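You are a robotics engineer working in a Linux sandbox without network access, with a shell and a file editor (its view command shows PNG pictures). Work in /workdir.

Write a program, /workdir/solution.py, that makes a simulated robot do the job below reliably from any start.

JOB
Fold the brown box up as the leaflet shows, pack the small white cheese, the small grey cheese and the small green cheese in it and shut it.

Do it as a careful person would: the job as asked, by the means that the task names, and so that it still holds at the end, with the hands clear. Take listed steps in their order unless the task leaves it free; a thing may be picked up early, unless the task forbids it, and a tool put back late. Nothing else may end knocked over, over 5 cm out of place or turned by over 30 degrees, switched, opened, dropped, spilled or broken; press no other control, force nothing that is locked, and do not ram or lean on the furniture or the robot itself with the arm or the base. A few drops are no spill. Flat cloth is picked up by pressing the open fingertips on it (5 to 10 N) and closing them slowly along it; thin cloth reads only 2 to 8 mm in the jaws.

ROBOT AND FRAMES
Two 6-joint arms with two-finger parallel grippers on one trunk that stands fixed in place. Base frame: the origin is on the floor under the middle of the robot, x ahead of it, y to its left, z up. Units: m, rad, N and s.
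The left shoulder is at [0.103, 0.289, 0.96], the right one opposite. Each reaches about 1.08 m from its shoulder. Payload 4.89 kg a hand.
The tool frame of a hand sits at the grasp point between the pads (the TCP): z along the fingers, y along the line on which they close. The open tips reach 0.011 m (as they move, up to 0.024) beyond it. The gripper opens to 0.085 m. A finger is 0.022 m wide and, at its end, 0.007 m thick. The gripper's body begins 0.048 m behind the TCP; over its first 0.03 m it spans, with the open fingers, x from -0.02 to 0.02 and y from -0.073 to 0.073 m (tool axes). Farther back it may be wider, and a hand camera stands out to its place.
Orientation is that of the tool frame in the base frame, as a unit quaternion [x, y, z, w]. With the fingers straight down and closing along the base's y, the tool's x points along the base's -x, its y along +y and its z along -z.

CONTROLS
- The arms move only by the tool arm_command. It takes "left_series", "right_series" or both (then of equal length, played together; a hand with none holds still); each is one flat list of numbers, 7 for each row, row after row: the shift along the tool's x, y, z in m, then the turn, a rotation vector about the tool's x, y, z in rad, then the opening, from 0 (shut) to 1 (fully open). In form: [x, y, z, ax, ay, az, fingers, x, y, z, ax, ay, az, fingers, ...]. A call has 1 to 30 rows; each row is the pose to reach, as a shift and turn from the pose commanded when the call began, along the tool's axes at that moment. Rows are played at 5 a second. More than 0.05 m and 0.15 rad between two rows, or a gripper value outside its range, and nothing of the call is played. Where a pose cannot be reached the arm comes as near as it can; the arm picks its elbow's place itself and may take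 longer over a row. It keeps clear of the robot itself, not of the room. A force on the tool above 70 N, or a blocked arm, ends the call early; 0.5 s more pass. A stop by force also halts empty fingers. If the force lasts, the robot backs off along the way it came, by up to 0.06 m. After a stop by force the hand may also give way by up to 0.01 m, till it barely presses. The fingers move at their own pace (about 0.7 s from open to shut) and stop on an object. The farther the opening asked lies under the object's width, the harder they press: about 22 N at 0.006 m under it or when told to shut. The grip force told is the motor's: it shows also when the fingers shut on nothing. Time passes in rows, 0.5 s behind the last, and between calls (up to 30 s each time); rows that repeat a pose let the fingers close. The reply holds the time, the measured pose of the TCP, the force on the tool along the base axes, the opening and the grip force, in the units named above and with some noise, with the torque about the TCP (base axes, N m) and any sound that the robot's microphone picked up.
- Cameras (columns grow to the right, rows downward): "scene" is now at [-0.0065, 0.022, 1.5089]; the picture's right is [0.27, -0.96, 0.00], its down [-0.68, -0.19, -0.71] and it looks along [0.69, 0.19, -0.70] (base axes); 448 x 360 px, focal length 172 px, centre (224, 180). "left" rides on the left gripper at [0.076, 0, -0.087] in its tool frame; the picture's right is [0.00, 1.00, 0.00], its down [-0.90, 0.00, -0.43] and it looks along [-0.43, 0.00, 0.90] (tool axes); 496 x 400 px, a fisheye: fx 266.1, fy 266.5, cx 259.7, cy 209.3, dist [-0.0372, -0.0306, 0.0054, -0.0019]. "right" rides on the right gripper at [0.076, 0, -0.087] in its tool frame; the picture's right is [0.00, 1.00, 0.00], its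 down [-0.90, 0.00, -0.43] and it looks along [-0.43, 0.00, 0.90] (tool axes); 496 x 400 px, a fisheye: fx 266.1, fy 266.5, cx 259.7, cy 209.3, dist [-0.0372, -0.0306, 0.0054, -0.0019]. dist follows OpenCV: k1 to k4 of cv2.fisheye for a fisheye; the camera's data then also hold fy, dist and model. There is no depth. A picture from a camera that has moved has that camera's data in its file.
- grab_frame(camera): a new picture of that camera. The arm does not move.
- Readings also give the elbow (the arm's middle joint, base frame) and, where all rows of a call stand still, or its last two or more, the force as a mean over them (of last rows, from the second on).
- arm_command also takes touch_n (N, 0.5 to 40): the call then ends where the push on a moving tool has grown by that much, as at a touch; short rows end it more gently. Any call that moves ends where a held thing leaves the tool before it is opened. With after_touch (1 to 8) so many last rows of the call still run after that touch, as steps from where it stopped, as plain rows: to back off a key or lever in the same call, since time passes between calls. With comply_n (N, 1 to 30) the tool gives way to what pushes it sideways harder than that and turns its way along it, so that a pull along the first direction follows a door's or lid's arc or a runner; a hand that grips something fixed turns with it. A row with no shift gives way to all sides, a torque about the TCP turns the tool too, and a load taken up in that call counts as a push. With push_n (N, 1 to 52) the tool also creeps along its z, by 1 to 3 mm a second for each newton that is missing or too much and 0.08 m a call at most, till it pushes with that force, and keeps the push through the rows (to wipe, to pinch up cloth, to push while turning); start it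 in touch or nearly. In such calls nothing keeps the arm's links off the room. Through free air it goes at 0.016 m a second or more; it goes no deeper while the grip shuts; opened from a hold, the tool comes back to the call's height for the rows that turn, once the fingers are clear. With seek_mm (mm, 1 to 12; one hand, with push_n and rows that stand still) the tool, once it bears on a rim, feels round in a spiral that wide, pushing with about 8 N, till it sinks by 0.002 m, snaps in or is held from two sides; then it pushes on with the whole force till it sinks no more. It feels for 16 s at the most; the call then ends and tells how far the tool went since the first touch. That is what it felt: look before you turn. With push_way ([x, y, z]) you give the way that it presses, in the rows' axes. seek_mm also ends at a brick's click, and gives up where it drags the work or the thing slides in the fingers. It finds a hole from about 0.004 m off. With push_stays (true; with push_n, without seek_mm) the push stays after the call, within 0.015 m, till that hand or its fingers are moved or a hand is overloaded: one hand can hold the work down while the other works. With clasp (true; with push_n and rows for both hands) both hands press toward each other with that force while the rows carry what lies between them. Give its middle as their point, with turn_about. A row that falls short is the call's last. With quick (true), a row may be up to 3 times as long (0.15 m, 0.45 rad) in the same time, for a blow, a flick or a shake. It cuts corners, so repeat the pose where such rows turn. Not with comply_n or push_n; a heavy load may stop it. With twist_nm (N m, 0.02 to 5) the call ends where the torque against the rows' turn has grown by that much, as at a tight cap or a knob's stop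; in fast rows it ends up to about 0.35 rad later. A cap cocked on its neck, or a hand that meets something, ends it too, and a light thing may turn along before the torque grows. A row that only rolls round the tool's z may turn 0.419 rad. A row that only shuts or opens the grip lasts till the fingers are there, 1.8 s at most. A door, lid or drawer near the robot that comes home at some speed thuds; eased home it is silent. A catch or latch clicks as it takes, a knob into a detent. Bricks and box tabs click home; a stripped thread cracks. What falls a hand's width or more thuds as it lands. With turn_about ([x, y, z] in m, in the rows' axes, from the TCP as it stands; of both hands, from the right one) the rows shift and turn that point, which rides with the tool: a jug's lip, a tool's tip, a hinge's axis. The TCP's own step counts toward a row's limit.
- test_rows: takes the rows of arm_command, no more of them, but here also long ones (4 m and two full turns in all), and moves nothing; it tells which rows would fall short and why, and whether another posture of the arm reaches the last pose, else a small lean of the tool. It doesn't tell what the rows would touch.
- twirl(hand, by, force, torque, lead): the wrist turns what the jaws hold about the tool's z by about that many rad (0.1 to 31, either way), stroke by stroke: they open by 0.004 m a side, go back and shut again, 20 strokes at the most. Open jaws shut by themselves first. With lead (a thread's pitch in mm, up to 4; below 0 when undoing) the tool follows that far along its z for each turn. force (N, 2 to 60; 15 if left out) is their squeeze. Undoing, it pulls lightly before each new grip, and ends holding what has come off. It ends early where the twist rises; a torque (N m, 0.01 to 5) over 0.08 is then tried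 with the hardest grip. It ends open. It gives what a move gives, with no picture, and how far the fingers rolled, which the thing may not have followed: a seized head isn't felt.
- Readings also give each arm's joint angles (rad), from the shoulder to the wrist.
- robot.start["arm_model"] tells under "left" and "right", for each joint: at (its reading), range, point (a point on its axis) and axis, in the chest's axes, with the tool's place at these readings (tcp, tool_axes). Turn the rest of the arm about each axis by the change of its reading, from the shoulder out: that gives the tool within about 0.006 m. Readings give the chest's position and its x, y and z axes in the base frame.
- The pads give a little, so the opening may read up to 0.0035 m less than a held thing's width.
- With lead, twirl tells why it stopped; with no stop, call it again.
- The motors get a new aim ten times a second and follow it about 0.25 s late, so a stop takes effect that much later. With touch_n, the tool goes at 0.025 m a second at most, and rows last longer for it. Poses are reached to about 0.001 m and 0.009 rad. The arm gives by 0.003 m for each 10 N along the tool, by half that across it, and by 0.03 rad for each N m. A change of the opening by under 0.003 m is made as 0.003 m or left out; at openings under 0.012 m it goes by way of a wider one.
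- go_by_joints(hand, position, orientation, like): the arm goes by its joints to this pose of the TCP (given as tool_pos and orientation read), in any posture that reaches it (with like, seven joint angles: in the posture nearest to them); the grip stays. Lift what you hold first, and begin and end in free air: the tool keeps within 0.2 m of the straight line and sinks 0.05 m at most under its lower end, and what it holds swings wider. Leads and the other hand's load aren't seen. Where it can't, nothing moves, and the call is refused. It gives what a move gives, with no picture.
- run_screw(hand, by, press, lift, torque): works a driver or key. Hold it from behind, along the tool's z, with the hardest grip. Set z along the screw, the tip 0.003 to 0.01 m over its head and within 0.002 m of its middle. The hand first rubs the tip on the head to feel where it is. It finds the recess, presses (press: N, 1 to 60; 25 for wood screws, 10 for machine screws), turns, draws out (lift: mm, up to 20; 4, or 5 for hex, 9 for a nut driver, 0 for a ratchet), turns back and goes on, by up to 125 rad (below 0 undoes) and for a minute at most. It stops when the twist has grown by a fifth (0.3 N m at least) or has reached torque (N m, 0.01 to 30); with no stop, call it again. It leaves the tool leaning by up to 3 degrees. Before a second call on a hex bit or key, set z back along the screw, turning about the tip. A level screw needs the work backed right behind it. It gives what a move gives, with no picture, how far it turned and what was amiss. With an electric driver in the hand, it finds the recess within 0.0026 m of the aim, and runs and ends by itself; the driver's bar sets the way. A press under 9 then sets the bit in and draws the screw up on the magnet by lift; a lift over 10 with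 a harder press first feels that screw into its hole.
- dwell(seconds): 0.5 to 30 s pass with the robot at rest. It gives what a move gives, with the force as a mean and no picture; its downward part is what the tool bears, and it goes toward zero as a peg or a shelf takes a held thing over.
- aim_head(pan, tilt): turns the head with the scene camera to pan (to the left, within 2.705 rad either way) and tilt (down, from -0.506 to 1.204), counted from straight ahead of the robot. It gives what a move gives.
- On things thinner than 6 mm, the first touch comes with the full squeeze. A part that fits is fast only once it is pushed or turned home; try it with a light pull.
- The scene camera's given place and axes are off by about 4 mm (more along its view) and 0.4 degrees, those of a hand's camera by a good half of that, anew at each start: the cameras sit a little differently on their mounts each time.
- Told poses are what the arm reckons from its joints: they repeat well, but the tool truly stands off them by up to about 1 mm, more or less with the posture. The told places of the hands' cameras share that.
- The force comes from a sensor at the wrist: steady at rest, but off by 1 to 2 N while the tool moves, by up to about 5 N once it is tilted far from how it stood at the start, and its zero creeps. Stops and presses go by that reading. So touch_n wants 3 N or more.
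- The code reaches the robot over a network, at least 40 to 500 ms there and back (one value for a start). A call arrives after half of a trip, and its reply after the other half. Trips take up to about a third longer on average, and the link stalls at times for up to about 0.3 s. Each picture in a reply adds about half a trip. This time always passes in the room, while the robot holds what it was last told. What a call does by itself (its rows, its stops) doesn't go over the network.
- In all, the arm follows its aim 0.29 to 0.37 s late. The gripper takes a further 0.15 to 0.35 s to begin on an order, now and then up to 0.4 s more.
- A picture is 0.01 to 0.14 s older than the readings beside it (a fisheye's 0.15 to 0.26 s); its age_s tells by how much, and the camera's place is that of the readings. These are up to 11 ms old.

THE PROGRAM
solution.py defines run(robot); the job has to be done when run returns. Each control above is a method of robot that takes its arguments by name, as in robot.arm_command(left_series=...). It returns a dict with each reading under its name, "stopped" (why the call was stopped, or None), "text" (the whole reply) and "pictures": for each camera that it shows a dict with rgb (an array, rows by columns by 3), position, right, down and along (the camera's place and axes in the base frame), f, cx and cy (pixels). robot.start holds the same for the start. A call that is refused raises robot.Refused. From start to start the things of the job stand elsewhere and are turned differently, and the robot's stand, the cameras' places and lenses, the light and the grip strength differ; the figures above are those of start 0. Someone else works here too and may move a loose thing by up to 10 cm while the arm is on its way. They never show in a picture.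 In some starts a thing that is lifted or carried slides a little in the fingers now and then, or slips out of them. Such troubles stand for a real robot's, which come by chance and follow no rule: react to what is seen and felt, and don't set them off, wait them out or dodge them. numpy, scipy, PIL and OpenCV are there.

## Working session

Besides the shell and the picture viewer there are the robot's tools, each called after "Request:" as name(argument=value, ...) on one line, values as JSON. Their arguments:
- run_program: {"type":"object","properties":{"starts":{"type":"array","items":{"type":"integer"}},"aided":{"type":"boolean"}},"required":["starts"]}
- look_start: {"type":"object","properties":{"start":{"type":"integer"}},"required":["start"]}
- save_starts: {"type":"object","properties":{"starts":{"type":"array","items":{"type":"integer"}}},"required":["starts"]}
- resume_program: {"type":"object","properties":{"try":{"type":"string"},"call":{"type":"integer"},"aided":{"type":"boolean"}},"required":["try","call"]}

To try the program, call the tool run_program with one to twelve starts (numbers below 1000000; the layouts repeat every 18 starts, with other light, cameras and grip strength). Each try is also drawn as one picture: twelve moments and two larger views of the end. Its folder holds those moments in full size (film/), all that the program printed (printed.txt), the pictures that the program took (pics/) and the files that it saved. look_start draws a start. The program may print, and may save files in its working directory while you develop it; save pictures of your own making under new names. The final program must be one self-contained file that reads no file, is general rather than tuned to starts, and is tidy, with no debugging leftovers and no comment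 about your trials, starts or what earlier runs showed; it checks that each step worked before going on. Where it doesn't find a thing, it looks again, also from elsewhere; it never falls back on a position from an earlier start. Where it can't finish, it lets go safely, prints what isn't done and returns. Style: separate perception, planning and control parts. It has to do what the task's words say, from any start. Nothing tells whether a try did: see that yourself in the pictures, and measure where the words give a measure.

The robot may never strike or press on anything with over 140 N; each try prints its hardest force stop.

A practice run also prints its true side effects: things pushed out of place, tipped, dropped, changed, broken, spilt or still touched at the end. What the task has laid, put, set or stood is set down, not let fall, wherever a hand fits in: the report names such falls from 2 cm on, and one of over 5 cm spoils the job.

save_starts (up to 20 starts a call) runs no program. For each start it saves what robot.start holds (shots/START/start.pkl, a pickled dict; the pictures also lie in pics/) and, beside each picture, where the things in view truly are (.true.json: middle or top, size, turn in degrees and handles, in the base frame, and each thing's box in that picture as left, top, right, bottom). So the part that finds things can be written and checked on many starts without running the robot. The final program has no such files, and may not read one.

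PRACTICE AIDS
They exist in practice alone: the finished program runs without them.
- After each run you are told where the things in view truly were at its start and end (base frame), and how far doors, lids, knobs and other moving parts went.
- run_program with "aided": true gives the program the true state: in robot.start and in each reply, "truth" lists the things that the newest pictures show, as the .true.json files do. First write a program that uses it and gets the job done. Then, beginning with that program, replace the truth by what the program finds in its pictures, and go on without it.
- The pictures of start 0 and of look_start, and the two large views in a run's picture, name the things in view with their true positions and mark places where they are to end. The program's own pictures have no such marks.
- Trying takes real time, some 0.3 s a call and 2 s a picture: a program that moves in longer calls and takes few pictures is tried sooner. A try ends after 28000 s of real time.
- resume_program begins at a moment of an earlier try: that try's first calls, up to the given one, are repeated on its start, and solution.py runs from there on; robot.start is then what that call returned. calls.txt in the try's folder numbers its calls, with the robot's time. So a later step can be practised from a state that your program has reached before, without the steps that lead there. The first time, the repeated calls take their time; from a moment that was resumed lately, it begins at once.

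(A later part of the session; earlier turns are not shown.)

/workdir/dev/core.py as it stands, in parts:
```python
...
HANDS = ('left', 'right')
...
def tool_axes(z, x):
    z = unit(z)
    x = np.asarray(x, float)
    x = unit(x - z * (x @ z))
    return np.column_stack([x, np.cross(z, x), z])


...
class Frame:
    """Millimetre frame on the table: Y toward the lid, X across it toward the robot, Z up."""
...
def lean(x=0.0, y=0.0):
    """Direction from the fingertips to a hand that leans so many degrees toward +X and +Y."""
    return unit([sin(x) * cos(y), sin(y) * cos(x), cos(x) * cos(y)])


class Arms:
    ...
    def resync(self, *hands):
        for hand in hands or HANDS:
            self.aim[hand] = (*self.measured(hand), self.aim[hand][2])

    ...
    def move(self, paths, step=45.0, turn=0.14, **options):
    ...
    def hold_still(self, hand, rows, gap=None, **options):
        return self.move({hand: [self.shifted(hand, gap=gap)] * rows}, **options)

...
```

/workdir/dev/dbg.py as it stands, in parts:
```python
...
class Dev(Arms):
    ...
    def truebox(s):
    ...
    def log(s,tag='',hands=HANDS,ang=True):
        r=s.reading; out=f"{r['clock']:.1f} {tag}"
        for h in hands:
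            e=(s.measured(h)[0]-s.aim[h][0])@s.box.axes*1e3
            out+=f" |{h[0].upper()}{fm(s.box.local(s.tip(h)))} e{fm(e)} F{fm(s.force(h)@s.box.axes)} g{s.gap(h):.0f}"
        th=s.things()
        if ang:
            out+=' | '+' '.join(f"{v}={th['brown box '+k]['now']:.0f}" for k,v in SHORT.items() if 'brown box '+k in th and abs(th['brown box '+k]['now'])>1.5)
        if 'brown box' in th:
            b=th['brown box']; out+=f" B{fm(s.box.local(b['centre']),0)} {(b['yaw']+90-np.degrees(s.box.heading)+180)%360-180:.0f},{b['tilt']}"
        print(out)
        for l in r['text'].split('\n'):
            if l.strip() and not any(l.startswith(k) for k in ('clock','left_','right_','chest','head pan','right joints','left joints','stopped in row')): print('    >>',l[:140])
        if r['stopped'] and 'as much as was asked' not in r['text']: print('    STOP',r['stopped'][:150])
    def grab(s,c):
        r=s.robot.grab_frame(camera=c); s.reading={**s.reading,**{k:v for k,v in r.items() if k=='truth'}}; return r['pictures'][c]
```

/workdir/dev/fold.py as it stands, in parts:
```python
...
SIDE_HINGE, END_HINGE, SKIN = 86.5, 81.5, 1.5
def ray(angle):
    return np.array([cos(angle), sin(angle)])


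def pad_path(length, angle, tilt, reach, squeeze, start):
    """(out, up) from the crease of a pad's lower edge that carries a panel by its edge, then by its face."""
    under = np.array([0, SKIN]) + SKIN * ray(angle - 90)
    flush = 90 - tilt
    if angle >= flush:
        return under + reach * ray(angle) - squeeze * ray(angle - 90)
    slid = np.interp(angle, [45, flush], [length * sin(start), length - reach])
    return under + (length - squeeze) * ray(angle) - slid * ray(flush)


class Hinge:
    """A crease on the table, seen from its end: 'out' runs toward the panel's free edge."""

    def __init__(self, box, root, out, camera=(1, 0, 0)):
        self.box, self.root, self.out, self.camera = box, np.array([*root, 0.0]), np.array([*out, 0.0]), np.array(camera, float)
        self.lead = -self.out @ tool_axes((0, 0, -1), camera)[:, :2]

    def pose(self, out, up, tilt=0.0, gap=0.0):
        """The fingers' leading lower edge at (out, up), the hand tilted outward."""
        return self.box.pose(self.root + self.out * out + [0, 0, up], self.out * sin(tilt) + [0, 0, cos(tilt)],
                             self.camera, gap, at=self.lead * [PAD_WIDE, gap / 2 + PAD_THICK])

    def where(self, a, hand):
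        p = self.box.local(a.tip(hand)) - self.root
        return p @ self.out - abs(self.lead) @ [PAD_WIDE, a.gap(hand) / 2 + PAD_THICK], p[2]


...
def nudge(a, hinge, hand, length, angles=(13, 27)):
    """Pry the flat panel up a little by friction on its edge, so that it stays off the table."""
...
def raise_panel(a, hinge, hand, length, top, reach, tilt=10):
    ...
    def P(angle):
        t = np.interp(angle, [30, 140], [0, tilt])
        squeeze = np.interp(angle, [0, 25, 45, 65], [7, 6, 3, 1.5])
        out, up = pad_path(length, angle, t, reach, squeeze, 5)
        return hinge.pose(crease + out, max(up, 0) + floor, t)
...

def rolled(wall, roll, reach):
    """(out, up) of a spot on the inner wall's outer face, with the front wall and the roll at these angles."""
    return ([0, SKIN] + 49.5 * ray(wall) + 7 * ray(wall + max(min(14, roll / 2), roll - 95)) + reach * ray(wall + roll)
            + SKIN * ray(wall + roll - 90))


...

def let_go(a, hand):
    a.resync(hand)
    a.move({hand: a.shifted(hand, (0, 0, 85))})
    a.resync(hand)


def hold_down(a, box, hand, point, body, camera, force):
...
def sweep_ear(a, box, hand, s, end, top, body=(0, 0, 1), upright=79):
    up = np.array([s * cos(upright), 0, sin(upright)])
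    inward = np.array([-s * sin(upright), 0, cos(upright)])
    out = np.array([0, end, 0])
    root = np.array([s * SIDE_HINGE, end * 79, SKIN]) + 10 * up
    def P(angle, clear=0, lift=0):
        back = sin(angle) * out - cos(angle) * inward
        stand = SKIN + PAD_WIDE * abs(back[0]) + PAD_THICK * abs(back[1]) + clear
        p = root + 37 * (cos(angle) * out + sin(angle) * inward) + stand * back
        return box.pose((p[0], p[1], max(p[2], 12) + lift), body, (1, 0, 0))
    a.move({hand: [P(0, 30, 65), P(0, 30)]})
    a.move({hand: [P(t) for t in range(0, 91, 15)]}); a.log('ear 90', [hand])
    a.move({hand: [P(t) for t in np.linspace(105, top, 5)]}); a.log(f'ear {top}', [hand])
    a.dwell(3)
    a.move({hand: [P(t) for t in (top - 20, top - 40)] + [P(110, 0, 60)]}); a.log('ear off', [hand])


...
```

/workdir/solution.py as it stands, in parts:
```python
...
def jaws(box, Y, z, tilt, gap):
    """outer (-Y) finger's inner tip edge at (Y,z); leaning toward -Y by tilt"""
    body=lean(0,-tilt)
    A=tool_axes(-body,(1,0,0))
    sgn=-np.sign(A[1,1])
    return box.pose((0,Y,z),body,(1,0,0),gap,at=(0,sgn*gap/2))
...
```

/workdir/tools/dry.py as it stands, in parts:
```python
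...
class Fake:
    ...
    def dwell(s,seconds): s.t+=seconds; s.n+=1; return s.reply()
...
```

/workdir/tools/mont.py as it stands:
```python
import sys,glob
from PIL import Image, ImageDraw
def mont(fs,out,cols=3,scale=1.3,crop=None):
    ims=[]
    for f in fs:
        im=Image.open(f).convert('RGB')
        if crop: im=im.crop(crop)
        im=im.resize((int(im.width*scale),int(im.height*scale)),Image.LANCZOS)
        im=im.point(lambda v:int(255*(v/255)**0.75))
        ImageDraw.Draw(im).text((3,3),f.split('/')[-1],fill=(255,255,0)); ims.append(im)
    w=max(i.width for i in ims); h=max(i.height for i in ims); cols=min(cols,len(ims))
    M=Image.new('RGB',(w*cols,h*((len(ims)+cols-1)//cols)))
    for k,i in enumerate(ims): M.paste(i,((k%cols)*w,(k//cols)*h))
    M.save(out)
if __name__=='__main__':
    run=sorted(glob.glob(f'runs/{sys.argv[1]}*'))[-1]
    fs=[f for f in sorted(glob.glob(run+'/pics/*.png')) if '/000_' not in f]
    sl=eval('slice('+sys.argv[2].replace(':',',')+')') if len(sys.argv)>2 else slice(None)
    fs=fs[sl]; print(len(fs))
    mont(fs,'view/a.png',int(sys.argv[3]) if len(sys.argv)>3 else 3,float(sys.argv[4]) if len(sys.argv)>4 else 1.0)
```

Request:
resume_program(try="022_start14", call=68, aided=true)

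```text
start 14: the program ran to its end; ended at 153 s after 15 calls; force stops 0; side effects: cheese box is still touched; cheese box front is still touched; cheese box inner is still touched; picture: runs/023_start14/film.png
truly, at the start (base frame, m): brown box middle [0.775, -0.041, 0.741], turned -177.0 degrees; small white cheese middle [0.955, 0.268, 0.749], turned -139.0 degrees; brown box inside top [0.775, -0.043, 0.743], turned -177.0 degrees; small grey cheese middle [0.643, 0.237, 0.749], turned -159.0 degrees; small green cheese middle [0.941, 0.164, 0.749], turned 173.0 degrees; brown box right lid wing middle [0.684, -0.256, 0.741], turned to 0.0 degrees (shut 90.0, open 0.0); brown box lid middle [0.784, -0.248, 0.741], turned to 0.0 degrees (shut 90.0, open 0.0); brown box right back ear middle [0.669, -0.152, 0.741], turned to 0.0 degrees (shut 90.0, open 0.0); brown box back wall middle [0.78, -0.147, 0.741], turned to -0.0 degrees (shut 90.0, open 0.0); brown box lid flap middle [0.789, -0.344, 0.741], turned to 0.0 degrees (shut 90.0, open 0.0); brown box left lid wing middle [0.885, -0.247, 0.741], turned to 0.0 degrees (shut 90.0, open 0.0); brown box right side middle [0.664, -0.046, 0.741], turned to 0.0 degrees (shut 90.0, open 0.0); brown box left back ear middle [0.891, -0.142, 0.741], turned to 0.0 degrees (shut 90.0, open 0.0); brown box left side middle [0.886, -0.036, 0.741], turned to 0.0 degrees (shut 90.0, open 0.0); brown box right front ear middle [0.659, 0.061, 0.741], turned to -0.0 degrees (shut 90.0, open 0.0); brown box front wall middle [0.77, 0.065, 0.741], turned to -0.0 degrees (shut 90.0, open 0.0)
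truly, at the end (base frame, m): brown box middle [0.742, -0.099, 0.741], turned 179.0 degrees; small white cheese middle [0.955, 0.268, 0.749], turned -139.0 degrees; brown box inside top [0.742, -0.1, 0.743], turned 179.0 degrees; small green cheese middle [0.941, 0.164, 0.749], turned 173.0 degrees; brown box inner wall middle [0.743, -0.031, 0.775], turned to 133.5 degrees (shut 90.0, open 0.0); brown box front wall middle [0.744, -0.017, 0.766], turned to 90.4 degrees (shut 90.0, open 0.0); brown box wall top middle [0.744, -0.019, 0.794], turned to 19.2 degrees (shut 90.0, open 0.0); brown box right front ear middle [0.685, -0.02, 0.767], turned to 89.8 degrees (shut 90.0, open 0.0); brown box back wall middle [0.741, -0.205, 0.742], turned to 0.4 degrees (shut 90.0, open 0.0); brown box right side middle [0.655, -0.097, 0.766], turned to 88.0 degrees (shut 90.0, open 0.0); brown box left side middle [0.83, -0.1, 0.766], turned to 88.0 degrees (shut 90.0, open 0.0); brown box right back ear middle [0.653, -0.203, 0.766], turned to -0.7 degrees (shut 90.0, open 0.0); brown box left back ear middle [0.829, -0.206, 0.766], turned to -1.1 degrees (shut 90.0, open 0.0); brown box lid middle [0.74, -0.306, 0.742], turned to -0.5 degrees (shut 90.0, open 0.0); brown box right lid wing middle [0.639, -0.308, 0.742], turned to 0.0 degrees (shut 90.0, open 0.0); brown box left lid wing middle [0.84, -0.31, 0.742], turned to 0.0 degrees (shut 90.0, open 0.0)
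truly, parts that move: brown box right lid wing turns from 90 (shut) to 0 (open) degrees: 0 at the start, 0 to 0 on the way, 0 at the end; brown box lid turns from 90 (shut) to 0 (open) degrees: 0 at the start, -0.5 to 0 on the way, -0.5 at the end; brown box right back ear turns from 90 (shut) to 0 (open) degrees: 0 at the start, -0.7 to 0 on the way, -0.7 at the end; brown box back wall turns from 90 (shut) to 0 (open) degrees: -0 at the start, -0 to 0.4 on the way, 0.4 at the end; brown box lid flap turns from 90 (shut) to 0 (open) degrees: 0 at the start, 0 to 0 on the way, 0 at the end; brown box left lid wing turns from 90 (shut) to 0 (open) degrees: 0 at the start, 0 to 0 on the way, 0 at the end; brown box right side turns from 90 (shut) to 0 (open) degrees: 0 at the start, 0 to 88 on the way, 88 at the end; brown box left back ear turns from 90 (shut) to 0 (open) degrees: 0 at the start, -1.2 to 0 on the way, -1.1 at the end
132.4 down |L(0.4 -106.0 7.3) e(0.5 0.4 0.5) F(-0.2 0.4 1.1) g85 | Rs=73 Ls=74 Rfe=84 Lfe=83 wt=6 iw=90 B(0 1 1) 0,0
133.9 nudge |L(0.8 -88.7 30.4) e(0.8 -3.8 0.6) F(1.2 -11.7 3.1) g86 | Rs=73 Ls=74 Rfe=84 Lfe=83 fw=24 wt=8 iw=92 B(0 1 1) 0,0
135.9 to 50 |L(0.5 -77.8 49.4) e(0.6 -1.4 1.8) F(0.8 -6.6 4.4) g84 | Rs=73 Ls=74 Rfe=84 Lfe=83 fw=45 wt=8 iw=92 B(0 1 1) 0,0
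137.2 to 70 |L(0.7 -62.9 60.1) e(0.8 -1.5 7.7) F(2.2 -6.4 13.3) g78 | Rs=73 Ls=74 Rfe=86 Lfe=85 fw=72 wt=6 iw=85 B(0 1 1) 0,0
139.1 to 90 |L(0.7 -48.3 56.4) e(0.7 -0.5 -0.3) F(-1.4 -2.9 0.9) g71 | Rs=74 Ls=74 Rfe=102 Lfe=101 fw=90 wt=4 iw=76 B(0 1 1) 0,0
141.8 over |L(0.9 -61.9 57.4) e(0.9 -0.3 1.1) F(1.4 -2.3 2.8) g51 | Rs=74 Ls=75 Rfe=91 Lfe=91 fw=86 wt=-2 iw=82 B(0 1 1) 0,0
143.2 phi 0 gap 46 |L(0.7 -59.1 55.4) e(0.7 1.0 2.8) F(2.7 0.5 6.0) g50 | Rs=75 Ls=76 Rfe=96 Lfe=95 fw=88 iw=83 B(0 1 1) 0,0
144.5 phi 15 gap 44 |L(0.8 -58.3 53.1) e(0.9 2.2 8.4) F(4.0 1.6 14.0) g50 | Rs=76 Ls=76 Rfe=97 Lfe=96 fw=89 iw=87 B(0 1 1) 0,0
145.8 phi 30 gap 39 |L(0.6 -61.3 50.1) e(0.7 1.1 12.5) F(5.5 -1.5 22.4) g48 | Rs=78 Ls=78 Rfe=93 Lfe=92 fw=86 wt=-3 iw=98 B(0 1 1) 0,0
147.1 phi 45 gap 33 |L(0.5 -60.6 47.2) e(0.7 4.5 15.7) F(6.6 4.8 26.5) g48 | Rs=80 Ls=80 Rfe=95 Lfe=94 fw=87 iw=101 B(0 1 1) -1,0
149.0 phi 60 gap 25 |L(0.3 -63.5 29.4) e(0.4 5.9 4.8) F(-2.1 11.4 6.1) g43 | Rs=85 Ls=85 Rfe=89 Lfe=89 fw=87 wt=2 iw=119 B(0 1 1) 0,0
151.3 phi 75 gap 15 |L(1.9 -68.8 16.3) e(1.9 5.8 -3.1) F(-2.5 13.4 -2.8) g34 | Rs=87 Ls=87 Rfe=90 Lfe=90 fw=90 wt=3 iw=135 B(1 -2 1) 0,0
152.7 phi 90 gap 10 |L(2.0 -71.7 12.8) e(1.9 5.4 -4.3) F(-1.9 13.1 -4.1) g28 | Rs=88 Ls=88 Rfe=90 Lfe=90 fw=90 wt=15 iw=134 B(2 -2 1) 0,0
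```

```bash
cd /workdir; tail -3 runs/023_start14/calls.txt; python3 - <<'EOF'
import sys,glob
sys.path.insert(0,'tools')
from mont import mont
fs=sorted(glob.glob('runs/022_start14/pics/*left.png'))[-2:]+sorted(glob.glob('runs/023_start14/pics/*left.png'))[-2:]
print(fs); mont(fs,'view/a.png',2,1.0)
EOF
```

```text
81 151.3 s arm_command
82 152.7 s arm_command
83 152.9 s grab_frame
['runs/022_start14/pics/091_left.png', 'runs/022_start14/pics/095_left.png', 'runs/023_start14/pics/102_left.png', 'runs/023_start14/pics/113_left.png']
```

View /workdir/view/a.png

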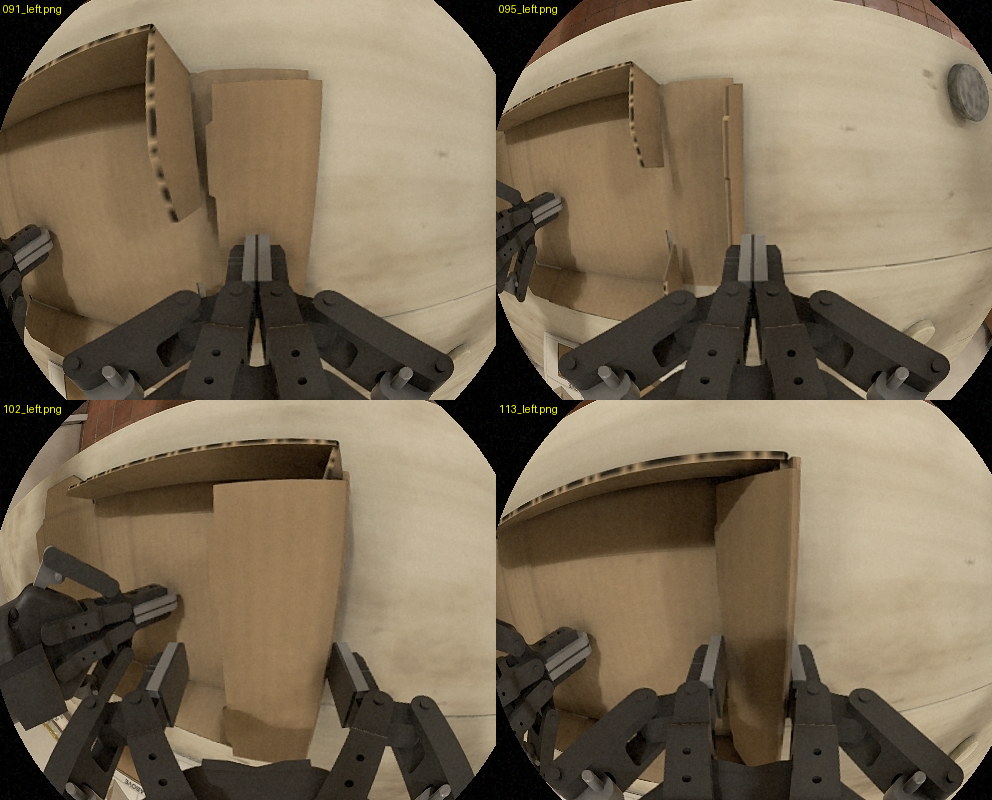

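```bash
cd /workdir; sed -i 's/ g{s.gap(h):.0f}"/ g{s.gap(h):.0f}\/{r[h+"_finger_force"]:.0f}"/' dev/dbg.py; sed -i "s/{r\[h+\"_finger_force\"\]/{r[h+'_finger_force']/" dev/dbg.py; grep -n finger_force dev/dbg.py; cat > dev/e4.py <<'EOF'
def run(robot):
    a=Dev(robot); a.box=box=Frame(0.7425,-0.0992,np.radians(-91))
    h='left'
    a.aim[h]=(*a.aim[h][:2],10); a.aim['right']=(*a.aim['right'][:2],0)
    a.hold_still(h,5); a.log('still',[h])
    for Y in (-73,-75,-77):
        a.move({h:[box.pose((0,Y,14),gap=5)]*5}); a.log('close',[h])
    a.grab('left')
    for z in (10,6):
        a.move({h:[box.pose((0,-78,z),gap=5)]*3}); a.log('down',[h])
    a.grab('left')
EOF
./mk dev/fold.py dev/e4.py
```

```text
23:            out+=f" |{h[0].upper()}{fm(s.box.local(s.tip(h)))} e{fm(e)} F{fm(s.force(h)@s.box.axes)} g{s.gap(h):.0f}/{r[h+'_finger_force']:.0f}"
```

Request:
resume_program(try="023_start14", call=82, aided=true)

```text
start 14: the program ran to its end; ended at 165 s after 8 calls; force stops 0; side effects: cheese box is still touched; cheese box front is still touched; cheese box inner is still touched; picture: runs/024_start14/film.png
truly, at the start (base frame, m): brown box middle [0.775, -0.041, 0.741], turned -177.0 degrees; small white cheese middle [0.955, 0.268, 0.749], turned -139.0 degrees; brown box inside top [0.775, -0.043, 0.743], turned -177.0 degrees; small grey cheese middle [0.643, 0.237, 0.749], turned -159.0 degrees; small green cheese middle [0.941, 0.164, 0.749], turned 173.0 degrees; brown box right lid wing middle [0.684, -0.256, 0.741], turned to 0.0 degrees (shut 90.0, open 0.0); brown box lid middle [0.784, -0.248, 0.741], turned to 0.0 degrees (shut 90.0, open 0.0); brown box right back ear middle [0.669, -0.152, 0.741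], turned to 0.0 degrees (shut 90.0, open 0.0); brown box back wall middle [0.78, -0.147, 0.741], turned to -0.0 degrees (shut 90.0, open 0.0); brown box lid flap middle [0.789, -0.344, 0.741], turned to 0.0 degrees (shut 90.0, open 0.0); brown box left lid wing middle [0.885, -0.247, 0.741], turned to 0.0 degrees (shut 90.0, open 0.0); brown box right side middle [0.664, -0.046, 0.741], turned to 0.0 degrees (shut 90.0, open 0.0); brown box left back ear middle [0.891, -0.142, 0.741], turned to 0.0 degrees (shut 90.0, open 0.0); brown box left side middle [0.886, -0.036, 0.741], turned to 0.0 degrees (shut 90.0, open 0.0); brown box right front ear middle [0.659, 0.061, 0.741], turned to -0.0 degrees (shut 90.0, open 0.0); brown box front wall middle [0.77, 0.065, 0.741], turned to -0.0 degrees (shut 90.0, open 0.0)
truly, at the end (base frame, m): brown box middle [0.743, -0.099, 0.741], turned 179.0 degrees; small white cheese middle [0.955, 0.268, 0.749], turned -139.0 degrees; brown box inside top [0.743, -0.101, 0.743], turned 179.0 degrees; small green cheese middle [0.941, 0.164, 0.749], turned 173.0 degrees; brown box inner wall middle [0.745, -0.024, 0.77], turned to 120.4 degrees (shut 90.0, open 0.0); brown box front wall middle [0.745, -0.018, 0.766], turned to 90.5 degrees (shut 90.0, open 0.0); brown box wall top middle [0.745, -0.021, 0.792], turned to 59.0 degrees (shut 90.0, open 0.0); brown box right front ear middle [0.687, -0.02, 0.767], turned to 90.0 degrees (shut 90.0, open 0.0); brown box back wall middle [0.741, -0.205, 0.742], turned to 0.7 degrees (shut 90.0, open 0.0); brown box right side middle [0.656, -0.097, 0.766], turned to 88.8 degrees (shut 90.0, open 0.0); brown box left side middle [0.83, -0.101, 0.766], turned to 88.8 degrees (shut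 90.0, open 0.0); brown box right back ear middle [0.654, -0.203, 0.766], turned to -0.7 degrees (shut 90.0, open 0.0); brown box left back ear middle [0.829, -0.207, 0.766], turned to -1.1 degrees (shut 90.0, open 0.0); brown box lid middle [0.739, -0.306, 0.742], turned to -0.3 degrees (shut 90.0, open 0.0); brown box right lid wing middle [0.638, -0.308, 0.742], turned to 0.0 degrees (shut 90.0, open 0.0); brown box left lid wing middle [0.84, -0.312, 0.742], turned to 0.0 degrees (shut 90.0, open 0.0)
truly, parts that move: brown box right lid wing turns from 90 (shut) to 0 (open) degrees: 0 at the start, 0 to 0 on the way, 0 at the end; brown box lid turns from 90 (shut) to 0 (open) degrees: 0 at the start, -0.5 to 0 on the way, -0.3 at the end; brown box right back ear turns from 90 (shut) to 0 (open) degrees: 0 at the start, -0.7 to 0 on the way, -0.7 at the end; brown box back wall turns from 90 (shut) to 0 (open) degrees: -0 at the start, -0 to 1 on the way, 0.7 at the end; brown box lid flap turns from 90 (shut) to 0 (open) degrees: 0 at the start, 0 to 0 on the way, 0 at the end; brown box left lid wing turns from 90 (shut) to 0 (open) degrees: 0 at the start, 0 to 0 on the way, 0 at the end; brown box right side turns from 90 (shut) to 0 (open) degrees: 0 at the start, 0 to 88.8 on the way, 88.8 at the end; brown box left back ear turns from 90 (shut) to 0 (open) degrees: 0 at the start, -1.2 to 0 on the way, -1.1 at the end
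155.2 still |L(0.1 -75.7 14.1) e(-0.8 -6.0 1.9) F(1.7 -3.9 -1.3) g14/14 | Rs=89 Ls=89 Rfe=90 Lfe=90 fw=91 wt=46 iw=125 B(-0 -0 2) 0,1
157.1 close |L(-0.5 -77.6 14.7) e(-0.5 -4.6 0.8) F(2.8 0.4 -2.2) g10/14 | Rs=89 Ls=89 Rfe=90 Lfe=90 fw=91 wt=57 iw=122 B(-1 1 2) 0,1
159.0 close |L(-0.6 -77.6 14.8) e(-0.6 -2.6 0.9) F(0.4 3.8 -3.4) g9/13 | Rs=89 Ls=89 Rfe=90 Lfe=90 fw=91 wt=58 iw=121 B(-1 1 3) 0,1
160.9 close |L(-0.7 -77.9 14.5) e(-0.7 -0.9 0.6) F(1.4 8.9 -3.7) g9/14 | Rs=89 Ls=89 Rfe=90 Lfe=90 fw=90 wt=58 iw=121 B(-0 -0 2) 0,1
162.7 down |L(-0.5 -78.1 12.6) e(-0.5 -0.3 2.7) F(-1.4 11.4 -0.1) g9/14 | Rs=89 Ls=89 Rfe=90 Lfe=90 fw=90 wt=59 iw=121 B(-0 -0 1) 0,0
164.1 down |L(-0.5 -78.2 12.6) e(-0.5 -0.4 6.7) F(3.2 10.2 3.1) g9/13 | Rs=89 Ls=89 Rfe=90 Lfe=90 fw=90 wt=59 iw=120 B(-0 -0 1) 0,0
```

```bash
cd /workdir; cat >> dev/dbg.py <<'EOF'
    def settle(s,gaps):
        """after a resume: make the commanded pose the measured one is impossible; estimate it from the force"""
        for h,g in zip(HANDS,gaps): s.aim[h]=(*s.aim[h][:2],g)
EOF
cat > dev/e4.py <<'EOF'
def run(robot):
    a=Dev(robot); a.box=box=Frame(0.7425,-0.0992,np.radians(-91))
    h='left'
    a.settle((10,0))
    a.aim[h]=(a.aim[h][0]-box.axes@np.array([1.9,5.4,-4.3])*1e-3,a.aim[h][1],10)
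    a.move({h:[box.pose((0,-75,22),gap=22)]*4}); a.log('up',[h])
    a.move({h:[box.pose((0,-78,22),gap=1)]*7}); a.log('close',[h])
    for z in (18,14,10,6,2):
        a.move({h:[box.pose((0,-78,z),gap=1)]*2}); a.log('down',[h])
    a.grab('left')
    a.move({h:[box.pose((0,-78,14),gap=1)]+[box.pose((0,-78,14),gap=40)]*5}); a.log('open',[h])
EOF
./mk dev/fold.py dev/e4.py
```

```text
(no output)
```

Request:
resume_program(try="023_start14", call=82, aided=true)

```text
start 14: the program ran to its end; ended at 166 s after 9 calls; force stops 0; side effects: cheese box is still touched; cheese box inner is still touched; picture: runs/025_start14/film.png
truly, at the start (base frame, m): brown box middle [0.775, -0.041, 0.741], turned -177.0 degrees; small white cheese middle [0.955, 0.268, 0.749], turned -139.0 degrees; brown box inside top [0.775, -0.043, 0.743], turned -177.0 degrees; small grey cheese middle [0.643, 0.237, 0.749], turned -159.0 degrees; small green cheese middle [0.941, 0.164, 0.749], turned 173.0 degrees; brown box right lid wing middle [0.684, -0.256, 0.741], turned to 0.0 degrees (shut 90.0, open 0.0); brown box lid middle [0.784, -0.248, 0.741], turned to 0.0 degrees (shut 90.0, open 0.0); brown box right back ear middle [0.669, -0.152, 0.741], turned to 0.0 degrees (shut 90.0, open 0.0); brown box back wall middle [0.78, -0.147, 0.741], turned to -0.0 degrees (shut 90.0, open 0.0); brown box lid flap middle [0.789, -0.344, 0.741], turned to 0.0 degrees (shut 90.0, open 0.0); brown box left lid wing middle [0.885, -0.247, 0.741], turned to 0.0 degrees (shut 90.0, open 0.0); brown box right side middle [0.664, -0.046, 0.741], turned to 0.0 degrees (shut 90.0, open 0.0); brown box left back ear middle [0.891, -0.142, 0.741], turned to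 0.0 degrees (shut 90.0, open 0.0); brown box left side middle [0.886, -0.036, 0.741], turned to 0.0 degrees (shut 90.0, open 0.0); brown box right front ear middle [0.659, 0.061, 0.741], turned to -0.0 degrees (shut 90.0, open 0.0); brown box front wall middle [0.77, 0.065, 0.741], turned to -0.0 degrees (shut 90.0, open 0.0)
truly, at the end (base frame, m): brown box middle [0.743, -0.099, 0.741], turned 179.0 degrees; small white cheese middle [0.955, 0.268, 0.749], turned -139.0 degrees; brown box inside top [0.743, -0.101, 0.743], turned 179.0 degrees; small grey cheese middle [0.643, 0.237, 0.749], turned -159.0 degrees; small green cheese middle [0.941, 0.164, 0.749], turned 173.0 degrees; brown box inner wall middle [0.744, -0.031, 0.774], turned to 114.1 degrees (shut 90.0, open 0.0); brown box front wall middle [0.744, -0.017, 0.766], turned to 88.8 degrees (shut 90.0, open 0.0); brown box wall top middle [0.744, -0.019, 0.793], turned to 40.9 degrees (shut 90.0, open 0.0); brown box right front ear middle [0.686, -0.019, 0.767], turned to 89.5 degrees (shut 90.0, open 0.0); brown box back wall middle [0.741, -0.205, 0.742], turned to 0.6 degrees (shut 90.0, open 0.0); brown box right side middle [0.655, -0.097, 0.766], turned to 87.9 degrees (shut 90.0, open 0.0); brown box left side middle [0.83, -0.1, 0.766], turned to 87.9 degrees (shut 90.0, open 0.0); brown box right back ear middle [0.653, -0.203, 0.766], turned to -0.7 degrees (shut 90.0, open 0.0); brown box left back ear middle [0.829, -0.206, 0.766], turned to -1.1 degrees (shut 90.0, open 0.0); brown box lid middle [0.739, -0.306, 0.742], turned to -0.7 degrees (shut 90.0, open 0.0); brown box right lid wing middle [0.638, -0.308, 0.742], turned to 0.0 degrees (shut 90.0, open 0.0)
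truly, parts that move: brown box right lid wing turns from 90 (shut) to 0 (open) degrees: 0 at the start, 0 to 0 on the way, 0 at the end; brown box lid turns from 90 (shut) to 0 (open) degrees: 0 at the start, -0.7 to 0 on the way, -0.7 at the end; brown box right back ear turns from 90 (shut) to 0 (open) degrees: 0 at the start, -0.7 to 0 on the way, -0.7 at the end; brown box back wall turns from 90 (shut) to 0 (open) degrees: -0 at the start, -0 to 0.6 on the way, 0.6 at the end; brown box lid flap turns from 90 (shut) to 0 (open) degrees: 0 at the start, 0 to 0 on the way, 0 at the end; brown box left lid wing turns from 90 (shut) to 0 (open) degrees: 0 at the start, 0 to 0 on the way, 0 at the end; brown box right side turns from 90 (shut) to 0 (open) degrees: 0 at the start, 0 to 89 on the way, 87.9 at the end; brown box left back ear turns from 90 (shut) to 0 (open) degrees: 0 at the start, -1.1 to 0 on the way, -1.1 at the end
154.4 up |L(1.3 -72.0 21.0) e(0.0 0.0 0.0) F(1.6 0.9 1.2) g23/4 | Rs=88 Ls=88 Rfe=90 fw=90 wt=21 iw=132 B(1 -1 1) 0,0
    STOP stopped in row 4 (left hand): the held thing left the tool; the commanded pose is now the measured one
157.3 close |L(1.4 -78.0 20.9) e(1.4 0.1 -0.9) F(3.6 1.0 0.4) g11/33 | Rs=89 Ls=89 Rfe=90 fw=91 wt=48 iw=126 B(1 -1 1) 0,0
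158.6 down |L(1.2 -79.0 20.2) e(1.2 -0.9 2.4) F(6.3 -2.7 7.7) g9/27 | Rs=89 Ls=89 Rfe=90 fw=91 wt=57 iw=122 B(-0 -0 1) 0,0
159.9 down |L(1.1 -79.0 20.1) e(1.1 -0.9 6.3) F(8.7 -3.3 14.3) g9/27 | Rs=89 Ls=89 Rfe=90 fw=91 wt=58 iw=121 B(-0 -0 1) 0,0
161.2 down |L(1.1 -78.9 20.0) e(1.1 -0.8 10.2) F(11.1 -4.6 22.0) g9/27 | Rs=89 Ls=89 Rfe=90 fw=91 wt=59 iw=121 B(-0 -0 1) 0,0
162.5 down |L(0.9 -78.9 19.9) e(1.0 -0.8 14.1) F(9.9 -5.2 28.9) g9/28 | Rs=89 Ls=89 Rfe=90 fw=90 wt=59 iw=120 B(-0 -0 1) 0,0
163.8 down |L(0.4 -78.5 19.8) e(0.6 -0.4 18.0) F(12.0 -6.5 35.4) g9/28 | Rs=89 Ls=89 Rfe=90 fw=90 wt=60 iw=120 B(-0 -0 1) 0,0
166.2 open |L(-0.0 -77.6 14.6) e(-0.0 0.5 0.6) F(-0.9 1.3 1.0) g40/1 | Rs=88 Ls=88 Rfe=90 fw=89 wt=41 iw=114 B(-0 -0 1) 0,0
```

```bash
cd /workdir
python3 - <<'EOF'
s=open('dev/fold.py').read()
a=s.index('def pad_path'); b=s.index('class Hinge')
s=s[:a]+'''def pad_path(length, angle, tilt, reach, squeeze, lap):
    """(out, up) from the crease of a pad's lower edge that carries a panel by its edge, then by its face."""
    under = np.array([0, SKIN]) + SKIN * ray(angle - 90)
    flush = 90 - tilt
    if angle >= flush:
        return under + np.interp(angle, [flush, flush + 35], [length - lap, reach]) * ray(angle) - squeeze * ray(angle - 90)
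    return under + (length - squeeze) * ray(angle) - lap * ray(flush)


'''+s[b:]
s=s.replace("out, up = pad_path(length, angle, t, reach, squeeze, 5)","out, up = pad_path(length, angle, t, reach, squeeze, np.interp(angle, [45, 75], [4, 8]))")
a=s.index('def rolled'); b=s.index('def let_go')
s=s[:a]+'''def jaws(box, X, Y, up, tilt, gap):
    """Jaws across the front wall, the outer pad's lower edge at (Y, up), the hand leaning outward."""
    return box.pose((X, Y, up), lean(0, -tilt), (1, 0, 0), gap, at=(0, gap / 2))


def crease_inner_wall(a, box, hand):
    hinge = Hinge(box, (0, -END_HINGE - 53), (0, -1))
    crease, floor = nudge(a, hinge, hand, 50.5, (14, 28, 42, 55))
    def P(roll, reach, down=0):
        out, up = [crease - 3.5, floor + SKIN] + 7 * ray(14) + reach * ray(roll) + SKIN * ray(roll - 90)
        return hinge.pose(out, up - down)
    a.move({hand: [P(r, np.interp(r, [30, 90], [42, 45]), 10) for r in range(15, 91, 15)]
                  + [P(r, 35) for r in (100, 115, 130, 145, 160, 170, 178)]})
    a.log('inner wall over', [hand])
    a.dwell(4)
    a.move({hand: [P(150, 40), P(120, 45), P(85, 50), P(75, 85)]})
    a.log('inner wall creased', [hand])
    return crease, floor


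def roll_front(a, box, hand, crease, floor):
    J = lambda out, up, tilt, gap=85: jaws(box, 0, -END_HINGE - crease - out, floor + up, tilt, gap)
    a.move({hand: [J(70, 80, 8)] * 3 + [J(68, 1, 8)]})
    a.move({hand: [J(*(52 * ray(t)), 8) for t in (0, 13, 27)]}); a.log('front wall pried', [hand])
    def P(angle):
        tilt = np.interp(angle, [30, 90], [8, 25])
        return J(*pad_path(58, angle, tilt, 46, np.interp(angle, [25, 45, 65, 90], [6, 3, 1.5, 0]), np.interp(angle, [45, 70], [3, 8])), tilt)
    for angles in ((40, 50, 60, 70), (80, 89)):
        a.move({hand: [P(t) for t in angles]}); a.log(f'to {angles[-1]}', [hand])
    a.move({hand: [J(2, 46, 32, 85)] + [J(2, 46, 32, gap) for gap in (70, 52, 34, 34, 34, 34)]}); a.log('over', [hand])
    a.move({hand: [J(2, 46, 15, 34), J(2, 44, 0, 34)]}); a.log('upright', [hand])
    a.move({hand: [J(2, 34, 0, 34)]}); a.log('34', [hand])
    a.move({hand: [J(3, 25, 0, 34), J(13.5, 20, 0, 34)]}); a.log('20', [hand])


'''+s[b:]
s=s.replace("[P(t) for t in (top - 20, top - 40)] + [P(110, 0, 60)]","[P(t) for t in (top - 25, top - 50, 70, 50)] + [P(50, 0, 60)]")
open('dev/fold.py','w').write(s)
EOF
cat > dev/e3.py <<'EOF'
def lock_front(a,box):
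    G=lambda z,gap,t=15: box.pose((42,-78.5,z),lean(t),(1,0,0),gap)
    a.move({'left':[G(20,34,0),G(20,34)]}); a.log('aside',['left'])
    a.hold_still('left',6,gap=5); a.log('sandwich',['left'])
    let_go(a,'right')
    P=lambda z: box.pose((-42,-78,z),lean(-12,0),(0,1,0))
    a.move({'right':[box.pose((-42,0,95),lean(-12,10),(0,1,0)),P(75),P(62)]})
    a.resync('right')
    a.move({'right':P(45)},touch_n=5); a.log('touch')
    for f in (15,25,35,45):
        a.hold_still('right',6,push_n=f); a.log(f'press {f}')
def run(robot):
    a=Dev(robot); a.box=box=a.truebox() if a.reading['text'] else Frame(0.745,-0.1,-np.pi/2)
    for s,lifter,holder in ((-1,'right','left'),(1,'left','right')):
        hinge=Hinge(box,(s*SIDE_HINGE,0),(s,0))
        body,cam,X=(lean(30),(1,0,0),58) if s<0 else (lean(-4,22),(1,1.2,0),-42)
        a.move({lifter:hinge.pose(55,90),holder:box.pose((X,10*(s>0),90),body,cam)}); a.log('above')
        hold_down(a,box,holder,(X,10*(s>0)),body,cam,35)
        raise_panel(a,hinge,lifter,48,146,33,tilt=25 if s>0 else 8)
        let_go(a,holder)
        if a.reading['text']: a.box=box=a.truebox()
    hold_down(a,box,'right',(0,40),lean(0,22),(0,1,0),35)
    if a.reading['text']: a.box=box=a.truebox()
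    sweep_ear(a,box,'left',1,-1,150,lean(0,-5),81)
    sweep_ear(a,box,'left',-1,-1,150,lean(0,-5),81)
    crease,floor=crease_inner_wall(a,box,'left')
    roll_front(a,box,'left',crease,floor)
    if a.reading['text']: a.box=box=a.truebox()
    lock_front(a,box)
EOF
./mk dev/fold.py dev/e3.py; python3 tools/dry.py 14 1; python3 - <<'EOF'
import numpy as np
exec(open('/workdir/dev/core.py').read()); 
A=tool_axes(-lean(0,-8),(1,0,0)); print(A)
EOF
```

```text
calls 71 time 126 worst [ 0.1 23.5 51.6]
[[ 1.          0.         -0.        ]
 [ 0.         -0.99026807  0.1391731 ]
 [ 0.         -0.1391731  -0.99026807]]
```

Request:
resume_program(try="014_start14", call=6, aided=true)

```text
start 14: the program ran to its end; ended at 155 s after 71 calls; force stops 0; side effects: cheese box front is still touched; cheese box roll is still touched; cheese box inner is still touched; picture: runs/026_start14/film.png
truly, at the start (base frame, m): brown box middle [0.775, -0.041, 0.741], turned -177.0 degrees; small white cheese middle [0.955, 0.268, 0.749], turned -139.0 degrees; brown box inside top [0.775, -0.043, 0.743], turned -177.0 degrees; small grey cheese middle [0.643, 0.237, 0.749], turned -159.0 degrees; small green cheese middle [0.941, 0.164, 0.749], turned 173.0 degrees; brown box right lid wing middle [0.684, -0.256, 0.741], turned to 0.0 degrees (shut 90.0, open 0.0); brown box lid middle [0.784, -0.248, 0.741], turned to 0.0 degrees (shut 90.0, open 0.0); brown box right back ear middle [0.669, -0.152, 0.741], turned to 0.0 degrees (shut 90.0, open 0.0); brown box back wall middle [0.78, -0.147, 0.741], turned to -0.0 degrees (shut 90.0, open 0.0); brown box lid flap middle [0.789, -0.344, 0.741], turned to 0.0 degrees (shut 90.0, open 0.0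); brown box left lid wing middle [0.885, -0.247, 0.741], turned to 0.0 degrees (shut 90.0, open 0.0); brown box right side middle [0.664, -0.046, 0.741], turned to 0.0 degrees (shut 90.0, open 0.0); brown box left back ear middle [0.891, -0.142, 0.741], turned to 0.0 degrees (shut 90.0, open 0.0); brown box left side middle [0.886, -0.036, 0.741], turned to 0.0 degrees (shut 90.0, open 0.0); brown box right front ear middle [0.659, 0.061, 0.741], turned to -0.0 degrees (shut 90.0, open 0.0); brown box front wall middle [0.77, 0.065, 0.741], turned to -0.0 degrees (shut 90.0, open 0.0)
truly, at the end (base frame, m): brown box middle [0.74, -0.101, 0.742], turned 179.0 degrees; brown box inside top [0.74, -0.103, 0.744], turned 179.0 degrees; small grey cheese middle [0.643, 0.237, 0.749], turned -159.0 degrees; small green cheese middle [0.941, 0.164, 0.749], turned 173.0 degrees; brown box right front ear middle [0.684, -0.022, 0.767], turned to 89.7 degrees (shut 90.0, open 0.0); brown box wall top middle [0.741, -0.023, 0.791], turned to 80.8 degrees (shut 90.0, open 0.0); brown box inner wall middle [0.741, -0.026, 0.767], turned to 99.7 degrees (shut 90.0, open 0.0); brown box front wall middle [0.741, -0.019, 0.766], turned to 90.2 degrees (shut 90.0, open 0.0); brown box left front ear middle [0.799, -0.023, 0.767], turned to 89.7 degrees (shut 90.0, open 0.0); brown box right side middle [0.653, -0.1, 0.767], turned to 88.9 degrees (shut 90.0, open 0.0); brown box left side middle [0.827, -0.102, 0.767], turned to 88.9 degrees (shut 90.0, open 0.0); brown box right back ear middle [0.652, -0.206, 0.768], turned to -0.8 degrees (shut 90.0, open 0.0); brown box left back ear middle [0.826, -0.208, 0.768], turned to -0.6 degrees (shut 90.0, open 0.0); brown box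 back wall middle [0.739, -0.208, 0.743], turned to -0.9 degrees (shut 90.0, open 0.0); brown box lid middle [0.737, -0.309, 0.742], turned to -0.1 degrees (shut 90.0, open 0.0); brown box right lid wing middle [0.637, -0.31, 0.742], turned to 0.0 degrees (shut 90.0, open 0.0)
truly, parts that move: brown box right lid wing turns from 90 (shut) to 0 (open) degrees: 0 at the start, 0 to 0 on the way, 0 at the end; brown box lid turns from 90 (shut) to 0 (open) degrees: 0 at the start, -0.5 to 0 on the way, -0.1 at the end; brown box right back ear turns from 90 (shut) to 0 (open) degrees: 0 at the start, -6.2 to 0.1 on the way, -0.8 at the end; brown box back wall turns from 90 (shut) to 0 (open) degrees: -0 at the start, -0.9 to 0.5 on the way, -0.9 at the end; brown box lid flap turns from 90 (shut) to 0 (open) degrees: 0 at the start, 0 to 0 on the way, -0 at the end; brown box left lid wing turns from 90 (shut) to 0 (open) degrees: 0 at the start, 0 to 0 on the way, 0 at the end; brown box right side turns from 90 (shut) to 0 (open) degrees: 0 at the start, 0 to 137.6 on the way, 88.9 at the end; brown box left back ear turns from 90 (shut) to 0 (open) degrees: 0 at the start, -7 to 0 on the way, -0.6 at the end
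.1) g0/26 | Rs=76 Ls=76 Rfe=84 Lfe=82 wt=18 iw=155 B(-1 2 1) 0,0
122.1 inner wall creased |L(0.2 -165.6 84.7) e(0.3 0.4 -0.1) F(0.2 -0.1 0.4) g0/26 | Rs=76 Ls=76 Rfe=84 Lfe=82 wt=8 iw=90 B(-1 2 1) 0,0
125.7 front wall pried |L(0.1 -87.1 30.0) e(0.1 -3.3 0.3) F(1.1 -9.6 1.9) g86/2 | Rs=76 Ls=76 Rfe=84 Lfe=82 fw=24 wt=10 iw=90 B(-1 2 1) 0,0
127.6 to 70 |L(-0.1 -57.7 61.8) e(-0.0 -0.1 1.0) F(0.6 -1.6 2.1) g85/1 | Rs=76 Ls=76 Rfe=84 Lfe=83 fw=69 wt=9 iw=88 B(-1 2 1) 0,0
128.8 to 89 |L(0.2 -43.3 67.8) e(0.2 -0.2 1.3) F(-0.7 -2.8 3.6) g85/2 | Rs=76 Ls=76 Rfe=95 Lfe=95 fw=87 wt=7 iw=80 B(-1 2 1) 0,0
131.3 over |L(0.6 -67.1 55.4) e(0.8 -0.0 0.6) F(0.4 -0.3 2.7) g34/1 | Rs=77 Ls=77 Rfe=89 Lfe=89 fw=87 wt=6 iw=78 B(-1 2 1) 0,0
133.4 upright |L(-0.2 -62.1 53.0) e(-0.0 2.0 8.9) F(2.0 0.4 15.1) g36/4 | Rs=79 Ls=79 Rfe=93 Lfe=93 fw=91 wt=5 iw=92 B(-1 2 1) 0,0
134.5 34 |L(-0.3 -62.8 44.4) e(-0.1 1.4 10.2) F(1.7 -1.2 17.7) g37/7 | Rs=81 Ls=81 Rfe=90 Lfe=90 fw=90 wt=8 iw=104 B(-1 2 1) 0,0
136.3 20 |L(-0.4 -67.0 40.3) e(0.0 0.0 0.0) F(1.3 0.8 6.6) g34/1 | Rs=82 Ls=82 Rfe=90 Lfe=90 fw=89 wt=17 iw=106 B(-1 2 1) 0,0
    STOP stopped in row 2 (left hand): the held thing left the tool; the commanded pose is now the measured one
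138.2 aside |L(35.3 -72.8 31.6) e(-6.2 5.0 11.2) F(-12.8 12.1 20.4) g36/8 | Rs=84 Ls=84 Rfe=89 Lfe=89 fw=89 wt=23 iw=114 B(1 -1 1) 0,0
140.9 sandwich |L(38.5 -77.8 22.6) e(-3.0 0.8 3.6) F(-5.5 1.3 8.9) g13/24 | Rs=87 Ls=87 Rfe=90 Lfe=90 fw=90 wt=48 iw=124 B(1 -1 1) 0,0
146.5 touch |L(39.5 -78.9 20.8) e(-2.2 -0.2 1.8) F(0.3 -0.7 2.6) g9/15 |R(-42.7 -77.5 55.7) e(0.0 0.0 0.0) F(-0.1 -0.5 2.6) g0/27 | Rs=88 Ls=88 Rfe=90 Lfe=90 fw=90 wt=59 iw=120 B(2 -1 1) 0,0
148.6 press 15 |L(39.6 -78.8 20.8) e(-2.0 -0.2 1.8) F(1.6 -0.7 1.6) g9/14 |R(-42.3 -77.6 54.8) e(0.4 0.0 -0.9) F(-2.7 -0.1 15.7) g0/23 | Rs=88 Ls=88 Rfe=90 Lfe=90 fw=90 wt=60 iw=120 B(3 -1 2) 0,0
150.6 press 25 |L(39.8 -78.8 20.7) e(-1.8 -0.2 1.7) F(0.1 -0.2 -0.2) g9/15 |R(-42.2 -77.7 54.6) e(0.5 -0.1 -1.1) F(-2.7 0.6 24.7) g0/23 | Rs=88 Ls=88 Rfe=90 Lfe=90 fw=90 wt=60 iw=119 B(3 -1 2) 0,0
152.7 press 35 |L(39.9 -78.9 20.7) e(-1.7 -0.3 1.7) F(0.2 -1.0 -0.8) g9/14 |R(-42.2 -77.8 54.4) e(0.6 -0.2 -1.3) F(-2.4 1.2 34.1) g0/23 | Rs=88 Ls=88 Rfe=90 Lfe=90 fw=90 wt=61 iw=118 B(3 -1 2) 0,0
154.8 press 45 |L(39.9 -79.1 20.6) e(-1.7 -0.5 1.6) F(0.6 -2.3 -1.4) g10/15 |R(-42.1 -77.3 52.5) e(0.8 0.3 -3.2) F(-2.5 4.9 43.3) g0/23 | Rs=89 Ls=89 Rfe=90 Lfe=90 fw=90 wt=81 iw=100 B(3 -1 2) 0,1
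    >> heard: click, click
```

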